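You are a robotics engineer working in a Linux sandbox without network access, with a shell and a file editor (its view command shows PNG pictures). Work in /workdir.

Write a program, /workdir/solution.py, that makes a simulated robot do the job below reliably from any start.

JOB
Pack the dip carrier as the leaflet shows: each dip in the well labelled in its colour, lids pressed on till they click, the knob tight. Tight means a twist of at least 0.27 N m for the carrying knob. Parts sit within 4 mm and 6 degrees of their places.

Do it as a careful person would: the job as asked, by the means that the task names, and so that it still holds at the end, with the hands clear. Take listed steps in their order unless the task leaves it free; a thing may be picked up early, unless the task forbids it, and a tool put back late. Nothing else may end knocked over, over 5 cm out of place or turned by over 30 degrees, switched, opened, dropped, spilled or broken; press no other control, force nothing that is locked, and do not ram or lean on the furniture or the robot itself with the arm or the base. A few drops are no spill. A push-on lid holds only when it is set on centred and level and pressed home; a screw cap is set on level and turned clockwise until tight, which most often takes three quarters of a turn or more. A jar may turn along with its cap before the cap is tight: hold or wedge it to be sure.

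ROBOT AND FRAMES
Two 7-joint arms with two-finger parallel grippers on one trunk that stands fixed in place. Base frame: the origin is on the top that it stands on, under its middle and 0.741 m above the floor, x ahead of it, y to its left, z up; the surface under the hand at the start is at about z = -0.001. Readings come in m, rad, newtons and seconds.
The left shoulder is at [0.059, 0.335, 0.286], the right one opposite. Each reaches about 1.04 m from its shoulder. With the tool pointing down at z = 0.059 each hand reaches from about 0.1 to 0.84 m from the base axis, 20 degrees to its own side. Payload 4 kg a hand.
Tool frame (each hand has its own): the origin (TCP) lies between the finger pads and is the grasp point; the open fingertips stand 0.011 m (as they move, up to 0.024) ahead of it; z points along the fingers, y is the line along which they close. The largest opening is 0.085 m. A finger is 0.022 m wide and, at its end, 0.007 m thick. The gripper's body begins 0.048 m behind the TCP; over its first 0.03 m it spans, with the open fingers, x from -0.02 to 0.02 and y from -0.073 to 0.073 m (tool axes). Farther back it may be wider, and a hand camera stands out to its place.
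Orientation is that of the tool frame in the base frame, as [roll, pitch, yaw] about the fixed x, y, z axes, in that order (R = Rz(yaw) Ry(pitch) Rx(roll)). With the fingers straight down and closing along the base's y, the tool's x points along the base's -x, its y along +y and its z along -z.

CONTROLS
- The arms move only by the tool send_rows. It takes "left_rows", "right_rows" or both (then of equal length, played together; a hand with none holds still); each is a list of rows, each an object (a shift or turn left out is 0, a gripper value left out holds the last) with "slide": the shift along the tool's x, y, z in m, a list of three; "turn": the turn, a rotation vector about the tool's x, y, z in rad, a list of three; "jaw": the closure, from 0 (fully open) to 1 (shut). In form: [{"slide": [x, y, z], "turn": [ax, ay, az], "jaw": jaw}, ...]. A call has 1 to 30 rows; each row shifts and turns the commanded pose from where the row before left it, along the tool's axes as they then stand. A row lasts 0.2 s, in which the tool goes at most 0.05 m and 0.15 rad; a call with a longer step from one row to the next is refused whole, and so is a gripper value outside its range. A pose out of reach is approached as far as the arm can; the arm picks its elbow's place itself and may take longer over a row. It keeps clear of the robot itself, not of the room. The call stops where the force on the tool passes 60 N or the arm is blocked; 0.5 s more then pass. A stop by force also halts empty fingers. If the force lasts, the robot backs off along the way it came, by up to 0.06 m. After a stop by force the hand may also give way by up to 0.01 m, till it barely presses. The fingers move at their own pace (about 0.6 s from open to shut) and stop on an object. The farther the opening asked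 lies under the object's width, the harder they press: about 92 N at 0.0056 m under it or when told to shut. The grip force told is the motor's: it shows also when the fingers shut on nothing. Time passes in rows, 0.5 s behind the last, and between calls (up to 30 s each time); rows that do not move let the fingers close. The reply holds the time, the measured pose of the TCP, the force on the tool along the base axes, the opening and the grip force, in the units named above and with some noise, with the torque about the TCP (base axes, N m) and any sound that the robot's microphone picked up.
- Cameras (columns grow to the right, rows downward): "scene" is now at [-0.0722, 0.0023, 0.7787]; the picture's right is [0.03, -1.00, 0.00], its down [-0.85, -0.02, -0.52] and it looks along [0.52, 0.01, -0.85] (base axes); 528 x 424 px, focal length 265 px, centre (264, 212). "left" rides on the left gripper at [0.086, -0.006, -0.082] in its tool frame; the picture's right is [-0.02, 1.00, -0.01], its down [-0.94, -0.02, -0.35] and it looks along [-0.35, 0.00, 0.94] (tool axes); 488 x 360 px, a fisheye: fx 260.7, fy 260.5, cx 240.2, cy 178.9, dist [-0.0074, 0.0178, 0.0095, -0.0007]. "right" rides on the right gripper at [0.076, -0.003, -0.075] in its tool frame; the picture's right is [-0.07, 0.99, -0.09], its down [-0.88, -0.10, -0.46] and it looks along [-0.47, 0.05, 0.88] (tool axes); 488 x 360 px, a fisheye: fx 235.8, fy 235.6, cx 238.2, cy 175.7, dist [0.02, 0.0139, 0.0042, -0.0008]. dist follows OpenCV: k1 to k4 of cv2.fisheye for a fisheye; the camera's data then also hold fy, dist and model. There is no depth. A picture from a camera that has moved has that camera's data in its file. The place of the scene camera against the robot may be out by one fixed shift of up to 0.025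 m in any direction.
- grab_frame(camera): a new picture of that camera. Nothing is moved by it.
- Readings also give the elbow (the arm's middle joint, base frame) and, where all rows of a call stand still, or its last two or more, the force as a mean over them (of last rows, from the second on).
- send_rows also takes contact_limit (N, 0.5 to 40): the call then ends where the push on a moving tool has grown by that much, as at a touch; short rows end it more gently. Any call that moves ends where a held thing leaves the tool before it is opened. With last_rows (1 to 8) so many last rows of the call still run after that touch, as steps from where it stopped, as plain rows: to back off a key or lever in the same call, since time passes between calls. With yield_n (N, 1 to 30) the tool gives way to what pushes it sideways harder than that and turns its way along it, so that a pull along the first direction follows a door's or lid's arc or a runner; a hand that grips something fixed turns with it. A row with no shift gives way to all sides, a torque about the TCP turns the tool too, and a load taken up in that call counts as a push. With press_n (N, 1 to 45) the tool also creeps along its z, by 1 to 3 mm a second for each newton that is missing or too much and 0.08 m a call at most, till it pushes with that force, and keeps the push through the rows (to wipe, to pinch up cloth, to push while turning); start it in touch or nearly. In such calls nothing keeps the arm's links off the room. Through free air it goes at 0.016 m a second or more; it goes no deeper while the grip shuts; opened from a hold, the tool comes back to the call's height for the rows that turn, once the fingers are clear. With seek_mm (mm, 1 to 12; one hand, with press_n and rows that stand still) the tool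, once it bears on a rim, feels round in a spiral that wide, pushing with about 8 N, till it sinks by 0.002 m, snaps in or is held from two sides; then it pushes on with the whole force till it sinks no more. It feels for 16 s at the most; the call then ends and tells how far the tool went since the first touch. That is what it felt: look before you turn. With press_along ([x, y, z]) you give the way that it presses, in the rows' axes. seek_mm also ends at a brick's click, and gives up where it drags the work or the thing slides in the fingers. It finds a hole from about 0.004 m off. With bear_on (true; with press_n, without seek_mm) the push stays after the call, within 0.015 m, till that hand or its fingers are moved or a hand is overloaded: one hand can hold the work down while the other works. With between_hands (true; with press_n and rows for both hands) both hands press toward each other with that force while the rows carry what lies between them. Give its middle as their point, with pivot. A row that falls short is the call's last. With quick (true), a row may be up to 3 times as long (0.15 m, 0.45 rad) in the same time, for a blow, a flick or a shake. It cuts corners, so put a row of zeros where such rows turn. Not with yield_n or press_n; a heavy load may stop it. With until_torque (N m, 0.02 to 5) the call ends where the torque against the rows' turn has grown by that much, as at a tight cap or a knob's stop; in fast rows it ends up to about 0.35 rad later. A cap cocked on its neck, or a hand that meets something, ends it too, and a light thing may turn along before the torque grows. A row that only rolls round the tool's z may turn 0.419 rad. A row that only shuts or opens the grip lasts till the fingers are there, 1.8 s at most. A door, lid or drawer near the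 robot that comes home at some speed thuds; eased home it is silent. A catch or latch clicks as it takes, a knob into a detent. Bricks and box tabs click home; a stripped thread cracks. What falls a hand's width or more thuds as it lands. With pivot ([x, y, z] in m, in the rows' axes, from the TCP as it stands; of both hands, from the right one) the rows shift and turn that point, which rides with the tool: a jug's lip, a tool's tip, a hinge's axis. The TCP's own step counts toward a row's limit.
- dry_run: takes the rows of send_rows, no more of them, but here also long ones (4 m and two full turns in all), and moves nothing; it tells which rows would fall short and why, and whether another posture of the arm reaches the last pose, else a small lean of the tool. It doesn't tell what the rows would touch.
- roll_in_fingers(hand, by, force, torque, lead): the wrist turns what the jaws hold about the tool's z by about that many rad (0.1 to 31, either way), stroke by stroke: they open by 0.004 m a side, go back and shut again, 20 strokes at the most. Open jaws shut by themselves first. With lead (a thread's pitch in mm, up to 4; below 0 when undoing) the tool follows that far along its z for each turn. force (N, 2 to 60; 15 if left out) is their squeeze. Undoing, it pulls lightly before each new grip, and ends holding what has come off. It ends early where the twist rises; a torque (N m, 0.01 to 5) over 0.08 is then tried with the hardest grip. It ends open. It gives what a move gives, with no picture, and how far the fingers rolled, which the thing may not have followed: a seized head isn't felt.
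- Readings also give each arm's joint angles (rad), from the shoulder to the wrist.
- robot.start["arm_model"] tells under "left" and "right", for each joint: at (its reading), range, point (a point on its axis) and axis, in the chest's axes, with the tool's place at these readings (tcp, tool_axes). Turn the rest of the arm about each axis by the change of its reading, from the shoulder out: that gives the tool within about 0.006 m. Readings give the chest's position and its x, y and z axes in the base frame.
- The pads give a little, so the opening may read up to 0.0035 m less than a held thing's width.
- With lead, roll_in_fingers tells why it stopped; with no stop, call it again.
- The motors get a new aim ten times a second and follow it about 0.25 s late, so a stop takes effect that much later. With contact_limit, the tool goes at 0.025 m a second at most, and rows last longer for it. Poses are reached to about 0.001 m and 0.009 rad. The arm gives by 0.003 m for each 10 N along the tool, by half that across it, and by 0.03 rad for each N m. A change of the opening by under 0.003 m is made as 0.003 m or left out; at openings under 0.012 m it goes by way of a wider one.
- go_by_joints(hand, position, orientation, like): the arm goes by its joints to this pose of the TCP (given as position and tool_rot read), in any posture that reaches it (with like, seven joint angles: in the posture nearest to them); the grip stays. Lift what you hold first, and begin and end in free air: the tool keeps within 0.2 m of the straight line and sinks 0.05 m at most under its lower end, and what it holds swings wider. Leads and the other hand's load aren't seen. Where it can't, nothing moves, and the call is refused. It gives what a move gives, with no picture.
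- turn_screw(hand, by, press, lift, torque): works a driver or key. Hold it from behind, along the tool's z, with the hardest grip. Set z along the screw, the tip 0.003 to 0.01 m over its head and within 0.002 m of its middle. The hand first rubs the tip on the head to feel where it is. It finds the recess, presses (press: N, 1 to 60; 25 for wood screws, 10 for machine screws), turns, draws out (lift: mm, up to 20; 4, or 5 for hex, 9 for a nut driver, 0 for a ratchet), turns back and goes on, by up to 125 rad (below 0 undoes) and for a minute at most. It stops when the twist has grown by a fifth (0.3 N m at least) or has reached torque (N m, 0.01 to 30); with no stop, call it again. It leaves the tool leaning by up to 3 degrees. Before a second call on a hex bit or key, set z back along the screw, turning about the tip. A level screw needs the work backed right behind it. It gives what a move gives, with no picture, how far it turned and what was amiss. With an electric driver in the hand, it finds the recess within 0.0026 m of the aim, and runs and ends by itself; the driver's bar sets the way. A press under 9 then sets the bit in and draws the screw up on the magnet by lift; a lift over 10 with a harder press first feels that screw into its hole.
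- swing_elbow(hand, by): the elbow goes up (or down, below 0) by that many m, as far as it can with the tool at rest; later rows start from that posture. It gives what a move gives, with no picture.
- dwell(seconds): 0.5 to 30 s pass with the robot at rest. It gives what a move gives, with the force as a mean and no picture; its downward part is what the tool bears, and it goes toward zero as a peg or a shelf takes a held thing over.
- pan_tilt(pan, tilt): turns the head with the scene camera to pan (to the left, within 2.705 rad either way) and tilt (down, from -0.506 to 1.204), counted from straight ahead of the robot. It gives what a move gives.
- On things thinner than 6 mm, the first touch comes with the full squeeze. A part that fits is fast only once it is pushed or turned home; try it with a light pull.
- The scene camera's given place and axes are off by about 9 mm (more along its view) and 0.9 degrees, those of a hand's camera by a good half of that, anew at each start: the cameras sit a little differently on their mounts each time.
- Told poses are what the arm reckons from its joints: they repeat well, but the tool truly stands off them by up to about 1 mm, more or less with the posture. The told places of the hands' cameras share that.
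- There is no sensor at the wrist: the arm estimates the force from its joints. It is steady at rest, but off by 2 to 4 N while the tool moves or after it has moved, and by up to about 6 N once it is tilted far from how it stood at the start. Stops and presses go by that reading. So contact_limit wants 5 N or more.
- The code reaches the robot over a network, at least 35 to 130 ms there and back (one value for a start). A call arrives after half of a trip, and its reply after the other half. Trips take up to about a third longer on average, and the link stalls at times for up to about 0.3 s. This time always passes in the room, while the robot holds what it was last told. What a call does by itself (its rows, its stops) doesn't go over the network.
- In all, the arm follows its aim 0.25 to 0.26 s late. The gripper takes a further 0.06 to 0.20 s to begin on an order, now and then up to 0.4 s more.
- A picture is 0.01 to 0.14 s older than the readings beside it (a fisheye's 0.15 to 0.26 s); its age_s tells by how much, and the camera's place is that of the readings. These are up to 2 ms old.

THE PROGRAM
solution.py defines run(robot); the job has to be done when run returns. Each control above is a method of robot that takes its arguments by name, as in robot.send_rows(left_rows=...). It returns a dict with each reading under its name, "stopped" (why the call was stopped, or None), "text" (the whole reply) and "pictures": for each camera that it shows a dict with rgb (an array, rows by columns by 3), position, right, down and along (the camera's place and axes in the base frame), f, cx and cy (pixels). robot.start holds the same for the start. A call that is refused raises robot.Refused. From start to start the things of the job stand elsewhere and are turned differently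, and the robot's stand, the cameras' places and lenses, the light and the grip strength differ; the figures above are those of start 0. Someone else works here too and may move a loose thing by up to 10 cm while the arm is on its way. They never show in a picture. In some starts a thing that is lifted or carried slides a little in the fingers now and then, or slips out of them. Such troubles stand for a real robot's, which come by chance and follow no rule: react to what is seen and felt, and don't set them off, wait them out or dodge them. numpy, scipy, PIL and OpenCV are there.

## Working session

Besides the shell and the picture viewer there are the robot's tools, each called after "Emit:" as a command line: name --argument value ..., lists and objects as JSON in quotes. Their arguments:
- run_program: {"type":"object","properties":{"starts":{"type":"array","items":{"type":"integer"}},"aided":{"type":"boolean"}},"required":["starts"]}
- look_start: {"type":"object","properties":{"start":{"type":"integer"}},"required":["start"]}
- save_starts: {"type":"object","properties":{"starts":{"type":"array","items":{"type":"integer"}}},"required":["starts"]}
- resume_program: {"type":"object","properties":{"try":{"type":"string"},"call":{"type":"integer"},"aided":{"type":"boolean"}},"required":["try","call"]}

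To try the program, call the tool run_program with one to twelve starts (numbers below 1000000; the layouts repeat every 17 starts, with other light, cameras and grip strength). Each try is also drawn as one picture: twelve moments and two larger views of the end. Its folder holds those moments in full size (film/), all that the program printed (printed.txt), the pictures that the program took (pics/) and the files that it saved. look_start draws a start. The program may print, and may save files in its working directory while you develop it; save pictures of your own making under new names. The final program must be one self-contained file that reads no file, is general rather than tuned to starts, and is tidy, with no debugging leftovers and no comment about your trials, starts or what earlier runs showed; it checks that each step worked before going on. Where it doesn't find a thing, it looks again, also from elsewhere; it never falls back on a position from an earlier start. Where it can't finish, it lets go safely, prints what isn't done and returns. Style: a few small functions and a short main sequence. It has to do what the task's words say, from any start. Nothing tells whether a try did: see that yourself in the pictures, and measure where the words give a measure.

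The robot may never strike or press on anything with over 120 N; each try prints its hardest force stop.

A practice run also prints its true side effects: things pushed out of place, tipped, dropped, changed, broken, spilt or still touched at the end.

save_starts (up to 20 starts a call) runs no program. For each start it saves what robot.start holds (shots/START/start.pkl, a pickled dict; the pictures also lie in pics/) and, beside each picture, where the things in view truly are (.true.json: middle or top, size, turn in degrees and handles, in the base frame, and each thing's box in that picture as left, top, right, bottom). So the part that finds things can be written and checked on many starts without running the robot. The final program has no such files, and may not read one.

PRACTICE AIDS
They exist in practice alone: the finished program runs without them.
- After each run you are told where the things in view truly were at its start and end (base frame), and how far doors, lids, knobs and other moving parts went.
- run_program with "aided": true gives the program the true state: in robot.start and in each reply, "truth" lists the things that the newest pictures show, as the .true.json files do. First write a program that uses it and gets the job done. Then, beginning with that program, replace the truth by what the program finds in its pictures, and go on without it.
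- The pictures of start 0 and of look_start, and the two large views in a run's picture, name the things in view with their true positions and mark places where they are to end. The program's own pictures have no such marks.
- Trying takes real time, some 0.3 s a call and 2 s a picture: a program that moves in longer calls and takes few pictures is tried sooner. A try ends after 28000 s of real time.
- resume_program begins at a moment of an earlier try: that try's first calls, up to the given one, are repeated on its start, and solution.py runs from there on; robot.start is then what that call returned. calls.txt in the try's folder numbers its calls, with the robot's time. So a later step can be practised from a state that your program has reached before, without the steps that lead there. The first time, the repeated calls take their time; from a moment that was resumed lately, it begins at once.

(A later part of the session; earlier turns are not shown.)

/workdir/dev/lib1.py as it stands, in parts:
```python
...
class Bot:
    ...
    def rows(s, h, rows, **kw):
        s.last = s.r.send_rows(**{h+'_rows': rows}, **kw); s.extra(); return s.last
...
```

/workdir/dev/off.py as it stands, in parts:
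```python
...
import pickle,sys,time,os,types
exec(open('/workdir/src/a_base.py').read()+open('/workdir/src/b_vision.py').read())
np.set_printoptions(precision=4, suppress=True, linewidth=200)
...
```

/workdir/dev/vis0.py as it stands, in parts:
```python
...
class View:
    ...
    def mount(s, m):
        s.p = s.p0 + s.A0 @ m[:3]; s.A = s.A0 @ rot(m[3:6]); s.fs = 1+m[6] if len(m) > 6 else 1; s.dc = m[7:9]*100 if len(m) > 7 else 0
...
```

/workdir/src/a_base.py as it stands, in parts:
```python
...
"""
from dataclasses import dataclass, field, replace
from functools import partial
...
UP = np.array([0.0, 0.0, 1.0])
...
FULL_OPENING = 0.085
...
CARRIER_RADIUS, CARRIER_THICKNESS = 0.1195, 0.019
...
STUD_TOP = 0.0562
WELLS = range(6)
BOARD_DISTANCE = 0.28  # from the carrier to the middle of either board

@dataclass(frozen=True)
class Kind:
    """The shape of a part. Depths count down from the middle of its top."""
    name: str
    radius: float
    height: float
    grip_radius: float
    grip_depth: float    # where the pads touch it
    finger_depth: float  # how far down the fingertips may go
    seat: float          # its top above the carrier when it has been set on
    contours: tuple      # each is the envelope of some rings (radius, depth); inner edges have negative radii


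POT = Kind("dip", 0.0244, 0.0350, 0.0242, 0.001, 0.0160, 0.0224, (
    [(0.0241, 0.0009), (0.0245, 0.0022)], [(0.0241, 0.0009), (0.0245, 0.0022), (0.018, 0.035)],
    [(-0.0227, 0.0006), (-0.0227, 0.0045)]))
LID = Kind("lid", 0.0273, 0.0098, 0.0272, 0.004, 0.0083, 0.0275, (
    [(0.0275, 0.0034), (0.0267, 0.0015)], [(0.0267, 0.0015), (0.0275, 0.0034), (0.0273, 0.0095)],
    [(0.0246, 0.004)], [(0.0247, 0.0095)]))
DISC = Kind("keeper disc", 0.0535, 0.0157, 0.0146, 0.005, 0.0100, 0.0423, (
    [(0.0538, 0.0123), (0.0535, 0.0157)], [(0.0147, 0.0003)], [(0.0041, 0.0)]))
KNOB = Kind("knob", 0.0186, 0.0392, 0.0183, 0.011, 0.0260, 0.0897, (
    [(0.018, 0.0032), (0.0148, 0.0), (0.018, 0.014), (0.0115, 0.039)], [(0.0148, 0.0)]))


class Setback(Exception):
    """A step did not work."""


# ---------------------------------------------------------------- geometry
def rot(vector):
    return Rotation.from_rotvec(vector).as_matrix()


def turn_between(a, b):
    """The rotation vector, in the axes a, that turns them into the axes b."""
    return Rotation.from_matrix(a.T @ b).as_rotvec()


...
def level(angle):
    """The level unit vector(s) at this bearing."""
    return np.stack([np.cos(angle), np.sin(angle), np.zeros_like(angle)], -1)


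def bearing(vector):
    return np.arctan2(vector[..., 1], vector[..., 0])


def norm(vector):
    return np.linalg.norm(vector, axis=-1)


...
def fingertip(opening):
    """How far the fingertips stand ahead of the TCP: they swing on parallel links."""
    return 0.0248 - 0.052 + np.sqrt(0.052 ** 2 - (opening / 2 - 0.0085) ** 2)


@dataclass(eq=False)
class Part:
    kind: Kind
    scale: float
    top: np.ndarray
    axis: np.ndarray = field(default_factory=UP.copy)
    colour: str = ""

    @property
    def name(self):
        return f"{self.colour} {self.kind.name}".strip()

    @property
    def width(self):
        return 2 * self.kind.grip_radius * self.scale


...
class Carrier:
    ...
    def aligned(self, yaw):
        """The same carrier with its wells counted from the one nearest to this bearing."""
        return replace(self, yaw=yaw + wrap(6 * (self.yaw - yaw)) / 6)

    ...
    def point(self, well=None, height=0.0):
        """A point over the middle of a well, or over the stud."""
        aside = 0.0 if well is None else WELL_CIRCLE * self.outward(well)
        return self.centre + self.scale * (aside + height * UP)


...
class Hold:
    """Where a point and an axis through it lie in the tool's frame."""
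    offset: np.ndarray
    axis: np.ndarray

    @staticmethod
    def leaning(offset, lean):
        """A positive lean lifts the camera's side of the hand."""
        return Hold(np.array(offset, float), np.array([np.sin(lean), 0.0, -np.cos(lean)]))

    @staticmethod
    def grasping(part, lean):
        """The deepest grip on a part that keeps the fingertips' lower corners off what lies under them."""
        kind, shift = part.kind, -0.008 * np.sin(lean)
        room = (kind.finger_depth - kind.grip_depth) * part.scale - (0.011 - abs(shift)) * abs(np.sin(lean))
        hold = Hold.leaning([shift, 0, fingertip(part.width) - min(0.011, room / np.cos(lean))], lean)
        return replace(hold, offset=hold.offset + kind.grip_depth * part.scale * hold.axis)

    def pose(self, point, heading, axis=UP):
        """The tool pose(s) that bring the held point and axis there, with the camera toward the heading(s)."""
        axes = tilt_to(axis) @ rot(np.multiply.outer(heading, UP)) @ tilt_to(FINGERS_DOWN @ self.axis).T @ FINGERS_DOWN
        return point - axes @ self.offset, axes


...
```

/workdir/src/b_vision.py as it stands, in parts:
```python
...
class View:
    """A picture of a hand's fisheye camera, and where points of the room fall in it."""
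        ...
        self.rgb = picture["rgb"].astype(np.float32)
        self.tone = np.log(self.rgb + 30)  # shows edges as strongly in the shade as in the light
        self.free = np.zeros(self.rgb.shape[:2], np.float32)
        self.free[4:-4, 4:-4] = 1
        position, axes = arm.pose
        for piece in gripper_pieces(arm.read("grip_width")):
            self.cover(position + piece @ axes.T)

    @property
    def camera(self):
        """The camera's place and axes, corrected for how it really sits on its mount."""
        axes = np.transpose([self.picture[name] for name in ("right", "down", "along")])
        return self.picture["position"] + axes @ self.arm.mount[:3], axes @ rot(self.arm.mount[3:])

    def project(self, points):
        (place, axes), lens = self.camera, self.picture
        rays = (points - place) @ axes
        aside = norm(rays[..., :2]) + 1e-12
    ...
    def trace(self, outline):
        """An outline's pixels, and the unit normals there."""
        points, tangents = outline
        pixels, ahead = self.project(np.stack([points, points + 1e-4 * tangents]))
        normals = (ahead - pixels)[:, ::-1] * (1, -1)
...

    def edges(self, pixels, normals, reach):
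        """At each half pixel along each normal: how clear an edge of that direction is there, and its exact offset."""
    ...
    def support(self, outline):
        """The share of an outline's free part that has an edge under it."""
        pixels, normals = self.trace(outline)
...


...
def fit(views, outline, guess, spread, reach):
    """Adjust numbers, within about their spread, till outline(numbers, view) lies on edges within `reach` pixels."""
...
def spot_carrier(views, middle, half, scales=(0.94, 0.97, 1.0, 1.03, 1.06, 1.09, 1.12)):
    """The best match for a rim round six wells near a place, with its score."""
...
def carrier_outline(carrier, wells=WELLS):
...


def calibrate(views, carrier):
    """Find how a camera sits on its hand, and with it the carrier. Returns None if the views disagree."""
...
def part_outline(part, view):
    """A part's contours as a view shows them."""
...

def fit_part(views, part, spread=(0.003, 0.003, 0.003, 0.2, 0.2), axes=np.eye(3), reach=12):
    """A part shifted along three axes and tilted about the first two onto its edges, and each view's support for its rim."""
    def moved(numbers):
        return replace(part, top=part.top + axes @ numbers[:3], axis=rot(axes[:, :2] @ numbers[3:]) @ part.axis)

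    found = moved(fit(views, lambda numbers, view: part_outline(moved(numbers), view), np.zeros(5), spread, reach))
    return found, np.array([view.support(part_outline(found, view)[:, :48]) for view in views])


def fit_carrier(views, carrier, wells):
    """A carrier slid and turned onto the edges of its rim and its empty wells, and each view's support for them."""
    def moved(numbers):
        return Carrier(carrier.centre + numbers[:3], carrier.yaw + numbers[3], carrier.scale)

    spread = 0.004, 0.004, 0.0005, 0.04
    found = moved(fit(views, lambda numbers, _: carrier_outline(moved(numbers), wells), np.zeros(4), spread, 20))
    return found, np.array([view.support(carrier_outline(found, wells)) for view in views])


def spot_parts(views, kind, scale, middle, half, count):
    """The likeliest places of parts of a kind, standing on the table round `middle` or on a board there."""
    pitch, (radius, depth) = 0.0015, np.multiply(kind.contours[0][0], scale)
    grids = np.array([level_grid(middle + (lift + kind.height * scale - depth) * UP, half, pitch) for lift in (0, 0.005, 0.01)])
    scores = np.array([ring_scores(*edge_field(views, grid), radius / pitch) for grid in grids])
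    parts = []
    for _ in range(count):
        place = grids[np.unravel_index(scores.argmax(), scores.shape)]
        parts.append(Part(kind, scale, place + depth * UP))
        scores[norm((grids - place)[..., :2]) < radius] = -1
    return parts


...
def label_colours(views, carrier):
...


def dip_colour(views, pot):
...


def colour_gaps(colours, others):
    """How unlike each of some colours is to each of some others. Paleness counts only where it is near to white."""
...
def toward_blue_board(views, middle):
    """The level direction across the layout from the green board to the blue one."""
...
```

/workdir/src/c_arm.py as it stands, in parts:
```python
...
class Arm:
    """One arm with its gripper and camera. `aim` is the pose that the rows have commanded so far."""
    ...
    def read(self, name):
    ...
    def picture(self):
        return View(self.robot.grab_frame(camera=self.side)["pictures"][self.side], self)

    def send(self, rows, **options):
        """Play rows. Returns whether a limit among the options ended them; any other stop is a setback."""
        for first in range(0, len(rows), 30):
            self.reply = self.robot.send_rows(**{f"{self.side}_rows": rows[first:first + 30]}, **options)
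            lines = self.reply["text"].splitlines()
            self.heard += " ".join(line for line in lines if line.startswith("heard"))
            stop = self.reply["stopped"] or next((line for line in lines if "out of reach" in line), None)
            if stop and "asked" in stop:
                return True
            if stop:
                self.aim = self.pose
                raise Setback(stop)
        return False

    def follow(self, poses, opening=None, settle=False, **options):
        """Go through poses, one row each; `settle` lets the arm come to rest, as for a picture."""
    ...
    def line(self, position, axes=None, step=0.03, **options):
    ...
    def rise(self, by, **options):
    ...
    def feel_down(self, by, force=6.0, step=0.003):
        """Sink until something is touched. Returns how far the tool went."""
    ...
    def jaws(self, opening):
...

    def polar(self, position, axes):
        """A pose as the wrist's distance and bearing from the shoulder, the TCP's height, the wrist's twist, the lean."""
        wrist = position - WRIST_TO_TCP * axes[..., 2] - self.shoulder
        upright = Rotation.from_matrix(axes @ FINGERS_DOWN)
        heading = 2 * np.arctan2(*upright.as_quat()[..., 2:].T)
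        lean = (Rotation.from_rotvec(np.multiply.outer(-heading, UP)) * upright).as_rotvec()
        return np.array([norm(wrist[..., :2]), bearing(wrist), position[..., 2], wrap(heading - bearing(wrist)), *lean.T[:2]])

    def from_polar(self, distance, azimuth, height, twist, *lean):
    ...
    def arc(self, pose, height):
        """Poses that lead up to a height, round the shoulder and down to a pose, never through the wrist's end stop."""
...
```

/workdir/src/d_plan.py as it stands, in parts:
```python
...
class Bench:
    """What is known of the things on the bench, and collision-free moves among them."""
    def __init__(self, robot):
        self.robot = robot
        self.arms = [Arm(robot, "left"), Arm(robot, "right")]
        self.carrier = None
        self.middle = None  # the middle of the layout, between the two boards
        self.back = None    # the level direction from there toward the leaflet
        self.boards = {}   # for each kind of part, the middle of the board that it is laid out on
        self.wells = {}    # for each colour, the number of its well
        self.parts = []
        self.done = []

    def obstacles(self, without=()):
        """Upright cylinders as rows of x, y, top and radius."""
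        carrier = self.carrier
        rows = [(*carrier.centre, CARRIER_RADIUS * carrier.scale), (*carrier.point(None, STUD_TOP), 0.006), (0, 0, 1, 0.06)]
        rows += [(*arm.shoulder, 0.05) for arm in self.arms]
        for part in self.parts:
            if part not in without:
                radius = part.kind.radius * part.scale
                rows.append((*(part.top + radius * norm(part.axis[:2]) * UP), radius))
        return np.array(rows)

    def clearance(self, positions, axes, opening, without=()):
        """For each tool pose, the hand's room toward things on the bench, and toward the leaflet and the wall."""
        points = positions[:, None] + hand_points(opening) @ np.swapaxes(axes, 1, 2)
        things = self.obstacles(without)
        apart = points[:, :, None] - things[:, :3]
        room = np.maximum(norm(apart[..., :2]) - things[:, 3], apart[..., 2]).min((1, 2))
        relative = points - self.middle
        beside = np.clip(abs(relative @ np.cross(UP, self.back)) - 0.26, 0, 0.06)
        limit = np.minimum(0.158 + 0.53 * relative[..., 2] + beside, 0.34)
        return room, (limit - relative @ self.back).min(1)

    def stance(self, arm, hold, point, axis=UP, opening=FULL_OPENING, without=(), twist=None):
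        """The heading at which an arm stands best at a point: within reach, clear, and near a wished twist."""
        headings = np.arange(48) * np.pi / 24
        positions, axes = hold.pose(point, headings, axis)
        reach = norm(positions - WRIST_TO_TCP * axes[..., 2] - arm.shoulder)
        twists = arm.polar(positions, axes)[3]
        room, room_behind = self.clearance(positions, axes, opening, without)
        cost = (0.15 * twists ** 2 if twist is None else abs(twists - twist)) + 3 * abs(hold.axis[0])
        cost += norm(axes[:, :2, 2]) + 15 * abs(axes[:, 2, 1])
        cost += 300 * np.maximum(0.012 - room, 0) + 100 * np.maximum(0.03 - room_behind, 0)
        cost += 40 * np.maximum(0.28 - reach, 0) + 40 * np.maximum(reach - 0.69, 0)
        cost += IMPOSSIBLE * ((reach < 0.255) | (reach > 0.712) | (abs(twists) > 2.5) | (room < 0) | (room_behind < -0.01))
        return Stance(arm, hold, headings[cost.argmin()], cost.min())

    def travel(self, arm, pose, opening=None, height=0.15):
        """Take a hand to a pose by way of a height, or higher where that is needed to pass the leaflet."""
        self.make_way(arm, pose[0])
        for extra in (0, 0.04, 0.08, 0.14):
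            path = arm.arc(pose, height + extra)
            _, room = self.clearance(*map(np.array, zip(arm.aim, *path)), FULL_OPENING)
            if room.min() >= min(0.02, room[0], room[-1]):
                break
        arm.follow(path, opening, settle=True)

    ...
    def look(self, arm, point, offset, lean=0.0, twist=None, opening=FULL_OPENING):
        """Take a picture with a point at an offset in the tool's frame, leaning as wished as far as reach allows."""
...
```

```bash
cd /workdir && python3 - <<'E'
p=open('src/a_base.py').read()
p=p.replace("from dataclasses import","from contextlib import suppress\nfrom dataclasses import")
p=p.replace("@dataclass(frozen=True)\nclass Kind","@dataclass(eq=False)\nclass Kind")
a=p.index('    grip_radius: float'); b=p.index('class Setback')
p=p[:a]+'''    grip_radius: float
    grip_depth: float    # where the pads touch it
    finger_depth: float  # how far down the fingertips may go
    squeeze: float       # how far under its width the jaws are sent
    seat: float          # its top above the carrier when it has been set on
    entry: float         # the last stretch down to its seat, which is gone by feel
    contours: tuple      # each is the envelope of some rings (radius, depth); inner edges have negative radii


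POT = Kind("dip", 0.0244, 0.0350, 0.0242, 0.001, 0.0150, 0.0009, 0.0224, 0.020, (
    [(0.0241, 0.0009), (0.0245, 0.0022)], [(0.0241, 0.0009), (0.0245, 0.0022), (0.018, 0.035)],
    [(-0.0227, 0.0006), (-0.0227, 0.0045)]))
LID = Kind("lid", 0.0273, 0.0098, 0.0272, 0.004, 0.0085, 0.0030, 0.0272, 0.012, (
    [(0.0275, 0.0034), (0.0267, 0.0015)], [(0.0267, 0.0015), (0.0275, 0.0034), (0.0273, 0.0095)],
    [(0.0246, 0.004)], [(0.0247, 0.0095)]))
DISC = Kind("keeper disc", 0.0535, 0.0157, 0.0146, 0.005, 0.0100, 0.0035, 0.0423, 0.036, (
    [(0.0538, 0.0123), (0.0535, 0.0157)], [(0.0147, 0.0003)], [(0.0041, 0.0)]))
KNOB = Kind("knob", 0.0186, 0.0392, 0.0183, 0.011, 0.0260, 0.0035, 0.0892, 0.012, (
    [(0.018, 0.0032), (0.0148, 0.0), (0.018, 0.014), (0.0115, 0.039)], [(0.0148, 0.0)]))
KINDS = POT, LID, DISC, KNOB  # in the leaflet's order


'''+p[b:]
a=p.index('    colour: str = ""'); b=p.index('    @property\n    def width')
p=p[:a]+'''    support: float = 0.0       # how well the pictures bore it out
    colour: np.ndarray = None
    well: int = None           # where a dip or a lid belongs

'''+p[b:]
p=p.replace('''    @staticmethod
    def grasping''','''    @staticmethod
    def found(part, position, axes):
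        return Hold((part.top - position) @ axes, part.axis @ axes)

    @staticmethod
    def grasping''')
open('src/a_base.py','w').write(p)

p=open('src/c_arm.py').read()
p=p.replace('''        return View(self.robot.grab_frame(camera=self.side)["pictures"][self.side], self)
''','''        return View(self.listen(self.robot.grab_frame(camera=self.side))["pictures"][self.side], self)

    def listen(self, reply):
        self.heard += " ".join(line for line in reply["text"].splitlines() if line.startswith("heard"))
        return reply
''')
p=p.replace('''            self.reply = self.robot.send_rows(**{f"{self.side}_rows": rows[first:first + 30]}, **options)
            lines = self.reply["text"].splitlines()
            self.heard += " ".join(line for line in lines if line.startswith("heard"))
''','''            self.reply = self.listen(self.robot.send_rows(**{f"{self.side}_rows": rows[first:first + 30]}, **options))
            lines = self.reply["text"].splitlines()
''')
p=p.replace('''    def polar(self''','''    def grip_force(self):
        forces = []
        for _ in range(3):
            self.send([{}])
            forces.append(self.read("gripper_force"))
        return np.mean(forces)

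    def back_off(self, by):
        """Rise with nothing held; parting from a thing that both fingers touched may stop the first attempt."""
        goal = np.append(self.aim[0][:2], self.pose[0][2] + by)
        for _ in range(2):
            with suppress(Setback):
                return self.line(goal, step=0.012)

    def polar(self''')
open('src/c_arm.py','w').write(p)

p=open('src/d_plan.py').read()
a=p.index('        self.robot = robot'); b=p.index('    def obstacles')
p=p[:a]+'''        self.arms = [Arm(robot, "left"), Arm(robot, "right")]
        self.carrier = None
        self.labels = None  # the colour of each well's label
        self.middle = None  # the middle of the layout, on the table between the two boards
        self.back = None    # the level direction from there toward the leaflet
        self.boards = {}    # for each kind of part, the middle of the board that it is laid out on
        self.loose = []
        self.packed = []
        self.surveys = 0

    def nearest(self, point):
        return min(self.arms, key=lambda arm: norm(arm.shoulder - point) + 0.15 * arm.parked)

    def seat(self, part):
        return self.carrier.point(part.well, part.kind.seat)

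    def vacant(self, kind):
        """The wells that still lack a part of this kind; None stands for the stud."""
        taken = [part.well for part in self.packed if part.kind is kind]
        return [well for well in (WELLS if kind in (POT, LID) else [None]) if well not in taken]

    def stock(self, kind):
        return [part for part in self.loose if part.kind is kind]

    def note_carrier(self, carrier):
        self.carrier = carrier
        for part in self.packed:
            part.top = self.seat(part)

'''+p[b:]
p=p.replace("def obstacles(self, without=()):\n        \"\"\"Upright cylinders as rows of x, y, top and radius.\"\"\"","def obstacles(self, target):\n        \"\"\"Upright cylinders as rows of x, y, top and radius, for all but the parts at the target.\"\"\"")
p=p.replace('''        for part in self.parts:
            if part not in without:''','''        for part in self.loose + self.packed:
            if norm((part.top - target)[:2]) > 0.01:''')
p=p.replace("axes, opening, without=()):","axes, opening, target):").replace("self.obstacles(without)","self.obstacles(target)")
p=p.replace("opening=FULL_OPENING, without=(), twist=None","opening=FULL_OPENING, twist=None").replace("self.clearance(positions, axes, opening, without)","self.clearance(positions, axes, opening, point)")
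p=p.replace("*path)), FULL_OPENING)","*path)), FULL_OPENING, pose[0])")
open('src/d_plan.py','w').write(p)

p=open('src/b_vision.py').read()
p=p.replace('''onto its edges, and each view's support for its rim."""''','''onto its edges."""''')
p=p.replace('''    return found, np.array([view.support(part_outline(found, view)[:, :48]) for view in views])
''','''    return replace(found, support=np.mean(sorted(rim_support(found, view) for view in views)[-3:]))
''')
p=p.replace('''def fit_part(''','''def rim_support(part, view):
    return view.support(part_outline(part, view)[:, :48])


def fit_part(''')
a=p.index('def fit_carrier'); b=p.index('def spot_parts')
p=p[:a]+'''def fit_carrier(view, carrier, wells):
    """A carrier slid and turned onto the edges of its rim and its empty wells, or None if it isn't there."""
    def moved(numbers):
        return Carrier(carrier.centre + numbers[:3], carrier.yaw + numbers[3], carrier.scale)

    spread = 0.004, 0.004, 0.0005, 0.04
    found = moved(fit([view], lambda numbers, _: carrier_outline(moved(numbers), wells), np.zeros(4), spread, 20))
    return found if view.support(carrier_outline(found, wells)) > 0.35 else None


'''+p[b:]
open('src/b_vision.py','w').write(p)
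E
cat > src/e_find.py <<'E'
# ---------------------------------------------------------------- finding things

# The wrist's twist, the hand's lean and the carrier's place in the tool's frame for each calibration picture.
CALIBRATION_VIEWS = [(-2.0, 0.0, (0.03, 0.0, 0.17)), (-1.6, 0.35, (0.03, 0.07, 0.13)), (-0.8, -0.3, (0.04, -0.06, 0.14)),
                     (0.0, 0.0, (0.03, 0.07, 0.11)), (0.8, 0.35, (0.03, -0.07, 0.13)), (1.6, -0.3, (0.04, 0.06, 0.14)),
                     (2.0, 0.0, (0.03, -0.07, 0.11))]


def find_layout(bench):
    """Find the carrier from high up, and the boards to its two sides."""
    for swing in (0.0, 0.6, -1.2):
        for arm in bench.arms:
            arm.follow(arm.arc(arm.from_polar(0.2, arm.polar(*arm.aim)[1] + swing, 0.34, 0, 0, -0.4), 0.32), settle=True)
        views = [arm.picture() for arm in bench.arms]
        score, carrier = max((spot_carrier([view], (0.38, 0, 0.015), 0.4) for view in views), key=lambda each: each[0])
        if score > 0.42:
            bench.carrier, bench.middle = carrier, carrier.point(None, -CARRIER_THICKNESS)
            side = toward_blue_board(views, bench.middle)
            bench.back = np.cross(side, UP) * np.sign(side[1])
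            bench.boards = {kind: BOARD_DISTANCE * (side if kind in (POT, DISC) else -side) + bench.middle for kind in KINDS}
            return
    raise Setback("the carrier is not to be seen")


def find_carrier(bench, arm, opening=FULL_OPENING):
    """Look for the carrier round where it last stood, and tell its wells apart by their labels."""
    old, empty = bench.carrier, bench.vacant(POT)
    for twist in (0.0, 1.5, -1.5):
        view = bench.look(arm, old.centre, (0.03, 0, 0.22), 0.1, twist, opening)
        seen = spot_carrier([view], old.centre, 0.1, [old.scale])[1]
        seen = fit_carrier(view, seen.aligned(old.yaw) if len(empty) > 1 else replace(seen, yaw=old.yaw), empty)
        if seen:
            if bench.labels is not None and norm(seen.centre - old.centre) > 0.015:
                turned = [replace(seen, yaw=seen.yaw + well * np.pi / 3) for well in WELLS]
                seen = min(turned, key=lambda each: np.trace(np.minimum(colour_gaps(label_colours([view], each), bench.labels), 1)))
            return bench.note_carrier(seen)
    raise Setback("the carrier is not where it was")


def calibrate_camera(bench, arm):
    """Circle the empty carrier to learn how a hand's camera sits, how large the set is, and the labels' colours."""
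    for _ in range(3):
        views = [bench.look(arm, bench.carrier.centre, offset, lean, twist) for twist, lean, offset in CALIBRATION_VIEWS]
        carrier = calibrate(views, bench.carrier)
        if carrier:
            bench.carrier, bench.labels = carrier, label_colours(views, carrier)
            return
        find_carrier(bench, arm)
    raise Setback("the pictures of the carrier do not agree")


def take_stock(bench, views, kinds, middle, half, least_support):
    """Note the parts that some views show round a place and that are not known yet."""
    def known(part):
        return any(other.kind is part.kind and norm((other.top - part.top)[:2]) < 0.02 for other in bench.loose + bench.packed)

    middle = np.append(middle[:2], bench.carrier.point(None, -CARRIER_THICKNESS)[2])
    for kind in filter(bench.vacant, kinds):
        guesses = spot_parts(views, kind, bench.carrier.scale, middle, half, len(bench.vacant(kind)) + int(50 * half))
        for part in sorted((fit_part(views, guess) for guess in guesses if not known(guess)), key=lambda each: -each.support):
            if part.support > least_support and not known(part):
                bench.loose.append(replace(part, colour=dip_colour(views, part)))


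def survey(bench, middle, kinds):
    """Look over an area from four sides, other ones each time, and note afresh what lies there."""
    arm, first = bench.nearest(middle), bearing(bench.back) + np.pi / 4 * (1 + bench.surveys // 2)
    bench.surveys += 1
    views = [bench.look(arm, middle + 0.11 * level(first + i * np.pi / 2), (0.02, 0, 0.2), 0.15) for i in range(4)]
    bench.loose = [part for part in bench.loose if part.kind not in kinds or norm(part.top - middle) > 0.25]
    take_stock(bench, views, kinds, middle, 0.3, 0.33)
    for kind in kinds:
        for doubtful in sorted(bench.stock(kind), key=lambda part: -part.support)[len(bench.vacant(kind)):]:
            bench.loose.remove(doubtful)


def search(bench, kind, places=()):
    """Survey some places, the board for this kind and then its surroundings, till all such parts are accounted for."""
    board = bench.boards[kind]
    for place in [*places, board, bench.carrier.centre, board - 0.15 * bench.back, 1.5 * board - 0.5 * bench.middle]:
        survey(bench, place, [other for other in KINDS if norm(bench.boards[other] - board) < 0.01])
        if len(bench.stock(kind)) == len(bench.vacant(kind)):
            return


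def inspect(bench, arm, part):
    """Measure a part from near by, and make sure that nothing has been put beside it. Returns the views."""
    views = [bench.look(arm, part.top, (0.04, 0.06, 0.09))]
    views.append(bench.look(arm, part.top, (0.04, -0.06, 0.09), twist=arm.polar(*arm.aim)[3]))
    remeasure(part, views)
    take_stock(bench, views, KINDS, part.top, 0.12, 0.55)
    if any(len(bench.stock(kind)) > len(bench.vacant(kind)) for kind in KINDS):
        raise Setback("parts have been moved")
    part.colour = max(part.colour, dip_colour(views, part), key=lambda colour: np.nan_to_num(np.ptp(colour)))
    return views


def remeasure(part, views):
    """Update a part from some views, of which the newest has to show it as well."""
    found = fit_part(views, part)
    if norm(found.axis[:2]) < 0.1:
        found = fit_part(views, replace(found, axis=UP), (0.001, 0.001, 0.001, 1e-4, 1e-4))
    if found.support < 0.3 or rim_support(found, views[-1]) < 0.22:
        raise Setback(f"the {part.kind.name} is not where it was")
    part.top, part.axis = found.top, found.axis


def choose_well(bench, part):
    """For a dip the well labelled in its colour, for a lid the nearest open dip."""
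    wells = bench.vacant(part.kind)
    if part.kind is POT:
        pots = bench.stock(POT)
        _, columns = linear_sum_assignment(colour_gaps([pot.colour for pot in pots], bench.labels[wells]))
        return wells[columns[pots.index(part)]]
    return min(wells, key=lambda well: norm(bench.carrier.point(well) - part.top))


E
cat > src/f_job.py <<'E'
# ---------------------------------------------------------------- handling parts

FINGER_GAP = 0.012  # how much wider than a part the fingers pass it
GRIP_LEANS = np.linspace(-0.7, 0.7, 15)


def plan_grasp(bench, part, arms):
    """The grasp that is best both where a part lies and at its seat."""
    def cost(stance):
        return stance.cost + stance.arm.parked + bench.stance(stance.arm, stance.hold, bench.seat(part), UP, opening).cost

    opening = part.width + FINGER_GAP
    stances = [bench.stance(arm, Hold.grasping(part, lean), part.top, part.axis, opening) for arm in arms for lean in GRIP_LEANS]
    best = min(stances, key=cost)
    return replace(best, cost=cost(best))


def reach_round(bench, part, stance, views=()):
    """Bring the open fingers down round a part, after a last look at it."""
    arm = stance.arm
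    bench.travel(arm, stance.pose(part.top + 0.045 * UP, part.axis), FULL_OPENING, 0.12)
    remeasure(part, [*views, arm.picture()])
    arm.line(*stance.pose(part.top + 0.032 * UP, part.axis), opening=part.width + FINGER_GAP, settle=True)
    if arm.feel_down(0.032, 7, 0.005) < 0.028:
        raise Setback(f"the fingers met something beside the {part.kind.name}")


def grip(arm, part):
    """Close a little farther each time till the fingers just press: the dips' cups crack under a firm grip."""
    for further in np.arange(5) * 0.0004:
        arm.jaws(part.width - part.kind.squeeze - further)
        if arm.grip_force() > 1.2:
            hold = Hold.found(part, *arm.pose)
            return replace(hold, offset=hold.offset * (1, 0, 1))
        arm.jaws(part.width + 0.004)
    raise Setback(f"the fingers closed on no {part.kind.name}")


def let_go(arm, part):
    with suppress(Setback):
        arm.jaws(part.width + FINGER_GAP - 0.002)
    arm.back_off(0.055)


def take_aim(bench, part, arm, hold):
    """Carry a part to just short of its seat, and measure both. Returns the stance and the seat."""
    for _ in range(3):
        stance = bench.stance(arm, hold, bench.seat(part), UP, part.width + FINGER_GAP)
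        position, axes = stance.pose(bench.carrier.point(part.well, STUD_TOP + part.kind.height + 0.012))
        bench.travel(arm, (position - 0.045 * level(stance.heading), axes), height=position[2])
        view = arm.picture()
        carrier = fit_carrier(view, bench.carrier, bench.vacant(POT))
        if carrier:
            bench.note_carrier(carrier)
            return replace(stance, hold=seen_hold(view, part, hold)), seen_seat(bench, view, part)
        find_carrier(bench, arm, opening=None)
    raise Setback("the carrier cannot be made out")


def seen_hold(view, part, hold):
    """How a part sits in the fingers now; it may have slid down or swung a little."""
    position, axes = view.arm.pose
    held = replace(part, top=position + axes @ hold.offset, axis=axes @ hold.axis)
    found = fit_part([view], held, (0.0004, 0.0004, 0.002, 0.02, 0.08), axes, 20)
    return Hold.found(found, position, axes) if found.support > 0.3 else hold


def seen_seat(bench, view, part):
    """Where a part's top has to go; a lid follows its dip, which has some play in the well."""
    seat = bench.seat(part)
    if part.kind is LID:
        pot = Part(POT, part.scale, bench.carrier.point(part.well, POT.seat))
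        pot = fit_part([view], pot, (0.003, 0.003, 1e-4, 0.003, 0.003))
        if pot.support < 0.3:
            raise Setback("the dip for this lid cannot be made out")
        seat[:2] = pot.top[:2]
    return seat


def set_on(bench, part, arm, hold):
    """Lower a held part till it is felt to be down on its seat, trying a little to each side if it catches."""
    entry, beyond = part.kind.entry * part.scale, 0.002 if part.kind is POT else 0.005
    for aside in [np.zeros(3), *(0.002 * level(np.radians([0, 180, 90, 270])))]:
        stance, seat = take_aim(bench, part, arm, hold)
        position, axes = stance.pose(seat + entry * UP + rot(stance.heading * UP) @ aside)
        arm.line(np.append(position[:2], arm.aim[0][2]), axes)
        arm.line(position, step=0.015, settle=True)
        if arm.feel_down(entry + beyond) > entry - 0.0035:
            return
        arm.rise(0.03, step=0.01)
        hold = stance.hold
    raise Setback(f"the {part.kind.name} does not go down on its seat")


def put_back(bench, part, stance):
    """Set a held part down where it came from."""
    bench.travel(stance.arm, stance.pose(part.top + 0.02 * UP, part.axis))
    stance.arm.feel_down(0.021)
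    let_go(stance.arm, part)


def is_seated(bench, part):
    error = part.top - bench.seat(part)
    return norm(error[:2]) < 0.004 and -0.012 < error[2] < 0.0035 and norm(part.axis[:2]) < 0.13


def move_to_seat(bench, part, stance, views):
    arm = stance.arm
    reach_round(bench, part, stance, views)
    hold = grip(arm, part)
    try:
        arm.rise(0.03, step=0.01)
        set_on(bench, part, arm, hold)
    except Setback:
        if arm.grip_force() > 0.8:
            put_back(bench, part, stance)
        raise
    let_go(arm, part)
    arm.jaws(FULL_OPENING)
    found = fit_part([arm.picture()], replace(part, top=bench.seat(part), axis=UP), (0.001, 0.001, 0.002, 0.1, 0.1))
    part.top, part.axis = found.top, found.axis
    if found.support < 0.3 or not is_seated(bench, part):
        raise Setback(f"the {part.kind.name} is not seen on its seat")


def press_home(bench, arm, lid):
    """Push on the middle of a lid with the fingertips, harder and harder, till it clicks."""
    opening, twist = 0.02, arm.polar(*arm.aim)[3]
    holds = [Hold.leaning([0, 0, fingertip(opening)], lean) for lean in (0, 0.1, -0.1, 0.2, -0.2)]
    stance = min((bench.stance(arm, hold, lid.top, UP, opening, twist) for hold in holds), key=lambda each: each.cost)
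    bench.travel(arm, stance.pose(lid.top + 0.045 * UP), opening, 0.09)
    arm.rise(-0.036, settle=True)
    unloaded = np.array(arm.read("force"))
    arm.feel_down(0.016)
    for _ in range(14):
        push = arm.read("force") - unloaded
        if "snap" in arm.heard or push[2] > 48:
            break
        with suppress(Setback):
            arm.line(arm.aim[0] + [*(0.0001 * push[:2]), -0.004 if push[2] < 38 else -0.002], step=0.002)
    arm.back_off(0.05)
    if "snap" not in arm.heard:
        raise Setback("a lid did not click")


def stroke(arm, knob, step, torque, press):
    """Grip the knob and turn it till a torque is met, bearing down so that the carrier stays put. Returns the angle."""
    start, start_axes = arm.aim
    arm.jaws(0.0)
    unloaded = arm.read("force")[2]
    for _ in range(2):
        arm.rise(-(press - arm.read("force")[2] + unloaded) / 2600, step=0.003)
    pressed = arm.aim[0]
    angles = step * np.arange(1, 31)
    stopped = arm.follow([(pressed - THREAD_LEAD * a * UP, start_axes @ rot(a * UP)) for a in angles], until_torque=torque)
    angle = (turn_between(start_axes, arm.pose[1])[2] + 0.5) % (2 * np.pi) - 0.5
    if stopped:
        arm.aim = arm.pose
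    end = start - THREAD_LEAD * angle * UP
    arm.line(end, step=0.005)
    arm.jaws(knob.width + FINGER_GAP)
    arm.follow([(end, start_axes @ rot(a * UP)) for a in np.linspace(angle, 0, int(angle / 0.14) + 2)])
    return angle if stopped else np.inf


def screw_tight(bench, knob):
    """Turn the knob down stroke by stroke, till it stands a twist well over the one asked for."""
    stances = [bench.stance(arm, Hold.grasping(knob, 0), knob.top, twist=2.25) for arm in bench.arms]
    stance = min(stances, key=lambda each: each.cost + 5 * norm(each.arm.shoulder - knob.top))
    arm = stance.arm
    reach_round(bench, knob, stance, inspect(bench, arm, knob))
    tight = False
    for _ in range(15):
        if stroke(arm, knob, 0.15, 0.25, 18) < np.inf:
            tight = stroke(arm, knob, 0.03, TIGHT_TORQUE, 28) < 0.8
            if tight:
                break
    let_go(arm, knob)
    knob.top = bench.carrier.point(None, DISC.seat + KNOB.height)
    expected = knob.top[2]
    inspect(bench, arm, knob)
    if not tight or knob.top[2] > expected + 0.003:
        raise Setback("the knob is not down tight")


# ---------------------------------------------------------------- the job

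def pack_next(bench, kind):
    """Bring the handiest loose part of a kind to its place and make it fast."""
    if not bench.stock(kind):
        raise Setback(f"no loose {kind.name} is to be seen")
    for part in bench.stock(kind):
        part.well = choose_well(bench, part)
    part = min(bench.stock(kind), key=lambda each: plan_grasp(bench, each, bench.arms).cost)
    arm = plan_grasp(bench, part, bench.arms).arm
    views = inspect(bench, arm, part)
    part.well, arm.heard = choose_well(bench, part), ""
    if not is_seated(bench, part):
        move_to_seat(bench, part, plan_grasp(bench, part, [arm]), views)
    if kind is LID and "snap" not in arm.heard:
        press_home(bench, arm, part)
    if kind is KNOB:
        screw_tight(bench, part)
    bench.loose.remove(part)
    bench.packed.append(part)


def recover(bench, kind):
    """After a setback: draw the hand back and see how things stand now."""
    arm = min(bench.arms, key=lambda each: each.parked)
    place = arm.aim[0] * (1, 1, 0)
    arm.back_off(0.05)
    find_carrier(bench, arm)
    for other in KINDS:
        if other is kind or len(bench.stock(other)) > len(bench.vacant(other)):
            search(bench, other, [place])


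def pack_all(bench, kind):
    setbacks, shaken = 0, False
    while bench.vacant(kind):
        try:
            if shaken:
                recover(bench, kind)
            pack_next(bench, kind)
            shaken = False
        except Setback as setback:
            setbacks, shaken = setbacks + 1, True
            if setbacks > 7:
                raise
            print(f"Looking again, since {setback}.")


def run(robot):
    bench = Bench(robot)
    try:
        find_layout(bench)
        for arm in bench.arms:
            calibrate_camera(bench, arm)
        for kind in (LID, POT):
            search(bench, kind)
        for kind in KINDS:
            pack_all(bench, kind)
        print("The carrier is packed and its knob is tight.")
    except (Setback, robot.Refused) as trouble:
        missing = [f"{len(bench.vacant(kind))} x {kind.name}" for kind in KINDS if bench.vacant(kind)]
        print(f"Stopped, since {trouble}. Not done: {', '.join(missing)}.")
    for arm in bench.arms:
        if not arm.parked:
            arm.back_off(0.08)
E
sed -i 's/^WELLS = range(6)/THREAD_LEAD = 0.00125 \/ (2 * np.pi)  # per radian\nTIGHT_TORQUE = 0.45  # the 0.27 N m asked for, with room for the error of the reading\nWELLS = range(6)/' src/a_base.py
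cat > dev/spy.py <<'E'


# ======== dev logging wrapper
import pickle, sys, traceback, time
np.set_printoptions(precision=4, suppress=True, linewidth=200)
LOG=[]; G={'truth':None,'t':0,'n':0}
def _stack():
    f=sys._getframe(2); n=[]
    while f:
        if f.f_code.co_name not in('<listcomp>','picture','look','w','run','_init','pack_all','pack_next','<module>'): n.append(f.f_code.co_name)
        if f.f_code.co_name=='run': break
        f=f.f_back
    return n
_vi=View.__init__
def _init(s,pic,arm):
    _vi(s,pic,arm); d=dict(pic); d.update(tag='<'.join(_stack()[:2]),hand=arm.side,p=arm.pose[0],R=arm.pose[1],width=arm.read('grip_width'),q=arm.read('joint angles'),truth=G['truth'],mount=arm.mount.copy(),carrier=G['B'].carrier and vars(G['B'].carrier).copy(),call=G['n'])
    s.i=len(LOG); LOG.append(d); s.d=d
View.__init__=_init
_bi=Bench.__init__
def _b(s,r): _bi(s,r); G['B']=s
Bench.__init__=_b
class Spy:
    def __init__(s,r): s.r=r; s.start=r.start; s.Refused=r.Refused
    def __getattr__(s,n):
        def f(**k):
            o=getattr(s.r,n)(**k); G['n']+=1
            if n=='grab_frame': G['truth']=o.get('truth')
            else:
                G['t']=o['time_s']
                ex=[l[:170] for l in o['text'].split('\n') if not l.startswith(('time_s','left_','right_','chest','head','left joints','right joints')) and 'asked' not in l]
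                if ex and ex!=['heard: snap']: print('   [%.0f s call %d]'%(o['time_s'],G['n']),ex,_stack()[:6])
            return o
        return f
def _terr(part):
    T=[t for t in G['truth'] or [] if t['name'].endswith({'dip':' dip','lid':'dip lid','keeper disc':'disc','knob':'knob'}[part.kind.name])]
    if not T: return ''
    c=part.top-part.axis*part.kind.height*part.scale/2; t=min(T,key=lambda t:norm(c-t['centre']))
    return '%s err %s tilt %d'%(t['name'][:7],((c-t['centre'])*1e3).round(1),t['tilt'])
def _tilt(a): return round(float(np.degrees(np.arccos(min(a[2],1)))),1)
def _wrap(name,after):
    fn=globals()[name]
    def w(*a,**k):
        r=fn(*a,**k); after(r,*a,**k); return r
    globals()[name]=w
_wrap('calibrate',lambda r,views,c:print('cal',views[0].arm.side,r,views[0].arm.mount))
_wrap('find_carrier',lambda r,b,*a,**k:print('carrier',b.carrier))
_wrap('survey',lambda r,b,m,kinds:print('survey v%d'%len(LOG),m[:2],[(p.kind.name[:3],tuple((p.top*1e3).astype(int).tolist()),round(float(p.support),2),_tilt(p.axis)) for p in b.loose if p.kind in kinds]))
_wrap('reach_round',lambda r,b,p,st,*a:print('[%.0f c%d v%d]'%(G['t'],G['n'],len(LOG)-1),p.kind.name,'well',p.well,st.arm.side,p.top,'tilt',_tilt(p.axis),'lean %.1f cost %.1f'%(np.arcsin(st.hold.axis[0]),st.cost),_terr(p)))
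_wrap('grip',lambda r,arm,p:print('     grip %.1f mm %.1f N'%((p.width-arm.read('grip_width'))*1e3,arm.read('gripper_force'))))
def _sh(r,view,part,hold):
    p,A=view.arm.pose; view.d['hold']=(hold.offset,hold.axis)
    print('     inhand',((r.offset-hold.offset)*1e3).round(1),'deg',np.degrees(np.cross(hold.axis,r.axis)).round(1),'before:',_terr(replace(part,top=p+A@hold.offset,axis=A@hold.axis))[8:],'after:',_terr(replace(part,top=p+A@r.offset,axis=A@r.axis))[8:])
_wrap('seen_hold',_sh)
_fd=Arm.feel_down
def _f(s,by,*a):
    r=_fd(s,by,*a); G['short']=by-r; return r
Arm.feel_down=_f
_wrap('set_on',lambda r,b,p,*a:G.update(seat=G['short']*1e3-(2 if p.kind is POT else 5)))
def _is(r,b,p):
    if norm(p.top-b.seat(p))<0.03: print('     seated',r,'contact %.1f'%G.get('seat',99),((p.top-b.seat(p))*1e3).round(1),_tilt(p.axis),_terr(p))
_wrap('is_seated',_is)
_bo=Arm.back_off
def _o(s,by): G['F']=s.read('force'); return _bo(s,by)
Arm.back_off=_o
_wrap('press_home',lambda r,*a:print('     pressed',G['F']))
_fo=Arm.follow
def _w(s,*a,**k):
    r=_fo(s,*a,**k)
    if 'until_torque' in k: G['F']=(s.read('force'),s.read('ft_torque')[2])
    return r
Arm.follow=_w
_wrap('stroke',lambda r,arm,*a:print('     stroke %.2f'%r,G['F'],arm.pose[0]))
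_run=run
def run(robot):
    try: _run(Spy(robot))
    finally: pickle.dump(LOG,open('views.pkl','wb')); print('cpu %.0f'%time.process_time())
E
cat > build.sh <<'E'
cd /workdir; cat src/a_base.py src/b_vision.py src/c_arm.py src/d_plan.py src/e_find.py src/f_job.py $1 > solution.py; python3 -c "import solution"; wc -l solution.py
E
sh build.sh dev/spy.py
```

```text
1138 solution.py
```

Emit:
run_program --starts '[21,19]' --aided true

```text
start 21: the program ran to its end; ended at 333 s after 189 calls; force stops 0; side effects: none; picture: runs/017_start21/film.png
truly, at the start (base frame, m): dip carrier middle [0.384, 0.032, 0.031], turned 103.0 degrees; barbecue dip middle [0.233, 0.413, 0.015], turned 52.0 degrees; garlic dip middle [0.412, 0.356, 0.019], turned -66.0 degrees; chili dip middle [0.253, 0.211, 0.019], turned 88.0 degrees; mustard dip middle [0.23, 0.319, 0.019], turned -37.0 degrees; herb dip middle [0.363, 0.213, 0.019], turned -111.0 degrees; curry dip middle [0.345, 0.439, 0.01], turned 119.0 degrees; keeper disc middle [0.455, 0.266, 0.009], turned 104.0 degrees; dip lid middle [0.397, -0.385, 0.002], turned -96.0 degrees; dip lid middle [0.287, -0.28, 0.006], turned -105.0 degrees; dip lid middle [0.293, -0.362, 0.006], turned -108.0 degrees; dip lid middle [0.371, -0.198, 0.006], turned -156.0 degrees; dip lid middle [0.506, -0.313, 0.006], turned -174.0 degrees; dip lid middle [0.376, -0.298, 0.006], turned 62.0 degrees; carrying knob middle [0.455, -0.204, 0.021], turned 28.0 degrees; dip pot board middle [0.359, 0.3, -0.004], turned -83.0 degrees
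truly, at the end (base frame, m): dip carrier middle [0.384, 0.032, 0.031], turned 103.0 degrees; barbecue dip middle [0.233, 0.413, 0.015], turned 52.0 degrees; garlic dip middle [0.405, 0.103, 0.016], turned -96.0 degrees; chili dip middle [0.335, 0.086, 0.016], turned 28.0 degrees; mustard dip middle [0.23, 0.319, 0.019], turned -37.0 degrees; herb dip middle [0.364, -0.038, 0.016], turned -73.0 degrees; curry dip middle [0.436, -0.02, 0.016], turned 52.0 degrees; keeper disc middle [0.454, 0.266, 0.009], turned 104.0 degrees; dip lid middle [0.287, -0.28, 0.006], turned -105.0 degrees; dip lid middle [0.293, -0.362, 0.006], turned -108.0 degrees; dip lid middle [0.371, -0.198, 0.006], turned -156.0 degrees; dip pot board middle [0.359, 0.3, -0.004], turned -83.0 degrees; dip leaflet middle [0.628, 0.056, 0.124], turned -84.0 degrees; apple wood dust tin middle [0.59, 0.561, 0.052], turned -116.0 degrees
w', 'line', 'back_off', '_o']
   [326 s call 181] ['right hand out of reach, approached as far as the arm can: row 1 (row 1: the arm would meet the other arm; short by 0.022 m and 0.0 rad)'] ['send', 'follow', '_w', 'travel', 'find_carrier', 'recover']
Looking again, since right hand out of reach, approached as far as the arm can: row 1 (row 1: the arm would meet the other arm; short by 0.022 m and 0.0 rad).
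   [327 s call 182] ['right hand out of reach, approached as far as the arm can: row 1 (row 1: the arm would meet the other arm; short by 0.01 m and 0.0 rad)'] ['send', 'follow', '_w', 'line', 'back_off', '_o']
   [328 s call 183] ['right hand out of reach, approached as far as the arm can: row 1 (row 1: the arm would meet the other arm; short by 0.01 m and 0.0 rad)'] ['send', 'follow', '_w', 'line', 'back_off', '_o']
   [329 s call 184] ['right hand out of reach, approached as far as the arm can: row 1 (row 1: the arm would meet the other arm; short by 0.022 m and 0.0 rad)'] ['send', 'follow', '_w', 'travel', 'find_carrier', 'recover']
Looking again, since right hand out of reach, approached as far as the arm can: row 1 (row 1: the arm would meet the other arm; short by 0.022 m and 0.0 rad).
   [329 s call 185] ['right hand out of reach, approached as far as the arm can: row 1 (row 1: the arm would meet the other arm; short by 0.01 m and 0.0 rad)'] ['send', 'follow', '_w', 'line', 'back_off', '_o']
   [330 s call 186] ['right hand out of reach, approached as far as the arm can: row 1 (row 1: the arm would meet the other arm; short by 0.01 m and 0.0 rad)'] ['send', 'follow', '_w', 'line', 'back_off', '_o']
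   [331 s call 187] ['right hand out of reach, approached as far as the arm can: row 1 (row 1: the arm would meet the other arm; short by 0.022 m and 0.0 rad)'] ['send', 'follow', '_w', 'travel', 'find_carrier', 'recover']
Stopped, since right hand out of reach, approached as far as the arm can: row 1 (row 1: the arm would meet the other arm; short by 0.022 m and 0.0 rad). Not done: 2 x dip, 6 x lid, 1 x keeper disc, 1 x knob.
   [332 s call 188] ['right hand out of reach, approached as far as the arm can: row 1 (row 1: the arm would meet the other arm; short by 0.011 m and 0.0 rad)'] ['send', 'follow', '_w', 'line', 'back_off', '_o']
   [333 s call 189] ['right hand out of reach, approached as far as the arm can: row 1 (row 1: the arm would meet the other arm; short by 0.011 m and 0.0 rad)'] ['send', 'follow', '_w', 'line', 'back_off', '_o']
cpu 24

start 19: the program ran to its end; ended at 88 s after 40 calls; force stops 0; side effects: pressed on yard walls with the arm or base; picture: runs/017_start19/film.png
truly, at the start (base frame, m): dip carrier middle [0.262, 0.026, 0.038], turned -81.0 degrees; barbecue dip middle [0.154, 0.282, 0.026], turned 153.0 degrees; garlic dip middle [0.24, 0.308, 0.026], turned 89.0 degrees; chili dip middle [0.268, 0.233, 0.026], turned 83.0 degrees; mustard dip middle [0.182, 0.237, 0.026], turned 26.0 degrees; herb dip middle [0.178, 0.362, 0.026], turned -44.0 degrees; curry dip middle [0.387, 0.386, 0.026], turned -102.0 degrees; keeper disc middle [0.363, 0.257, 0.015], turned 23.0 degrees; dip lid middle [0.213, -0.18, 0.012], turned 132.0 degrees; dip lid middle [0.214, -0.253, 0.012], turned -11.0 degrees; dip lid middle [0.173, -0.359, 0.009], turned 34.0 degrees; dip lid middle [0.329, -0.168, 0.012], turned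 23.0 degrees; dip lid middle [0.287, -0.232, 0.012], turned -14.0 degrees; dip lid middle [0.302, -0.372, 0.012], turned -139.0 degrees; carrying knob middle [0.375, -0.257, 0.028], turned 35.0 degrees; dip leaflet middle [0.533, 0.03, 0.13], turned -88.0 degrees
truly, at the end (base frame, m): dip carrier middle [0.262, 0.026, 0.038], turned -81.0 degrees; barbecue dip middle [0.154, 0.282, 0.026], turned 153.0 degrees; garlic dip middle [0.24, 0.308, 0.026], turned 89.0 degrees; chili dip middle [0.268, 0.233, 0.026], turned 83.0 degrees; mustard dip middle [0.182, 0.237, 0.026], turned 26.0 degrees; curry dip middle [0.387, 0.386, 0.026], turned -102.0 degrees; keeper disc middle [0.363, 0.257, 0.015], turned 23.0 degrees; dip lid middle [0.213, -0.18, 0.012], turned 132.0 degrees; dip lid middle [0.214, -0.253, 0.012], turned -11.0 degrees; dip lid middle [0.173, -0.359, 0.009], turned 34.0 degrees; dip lid middle [0.329, -0.168, 0.012], turned 23.0 degrees; dip lid middle [0.287, -0.232, 0.012], turned -14.0 degrees; dip lid middle [0.302, -0.372, 0.012], turned -139.0 degrees; carrying knob middle [0.375, -0.257, 0.028], turned 35.0 degrees; dip lid board middle [0.303, -0.254, 0.002], turned -88.0 degrees
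cal left Carrier(centre=array([0.2621, 0.025 , 0.0171]), yaw=np.float64(0.1558466880044374), scale=np.float64(1.09426248491513)) [-0.0019  0.0034 -0.0014 -0.0024 -0.0035 -0.0024]
cal right Carrier(centre=array([0.2619, 0.0269, 0.0186]), yaw=np.float64(0.15350131607709977), scale=np.float64(1.0914720930339865)) [-0.0046 -0.0023 -0.0043  0.004   0.0055  0.0019]
   [86 s call 39] ['the right upper arm leant on something, up to 434 N', 'hardest press of base, trunk or arm so far: 434 N', 'stops so far: 1', 'stopped in row 6 (right hand): the arm was blocked (upper arm on something outside); the commanded pose is now the measured one'] ['send', 'follow', '_w', 'travel', 'survey', 'search']
Stopped, since stopped in row 6 (right hand): the arm was blocked (upper arm on something outside); the commanded pose is now the measured one. Not done: 6 x dip, 6 x lid, 1 x keeper disc, 1 x knob.
   [88 s call 40] ['the right upper arm leant on something, up to 458 N', 'hardest press of base, trunk or arm so far: 458 N', 'stops so far: 1'] ['send', 'follow', '_w', 'line', 'back_off', '_o']
cpu 3
```

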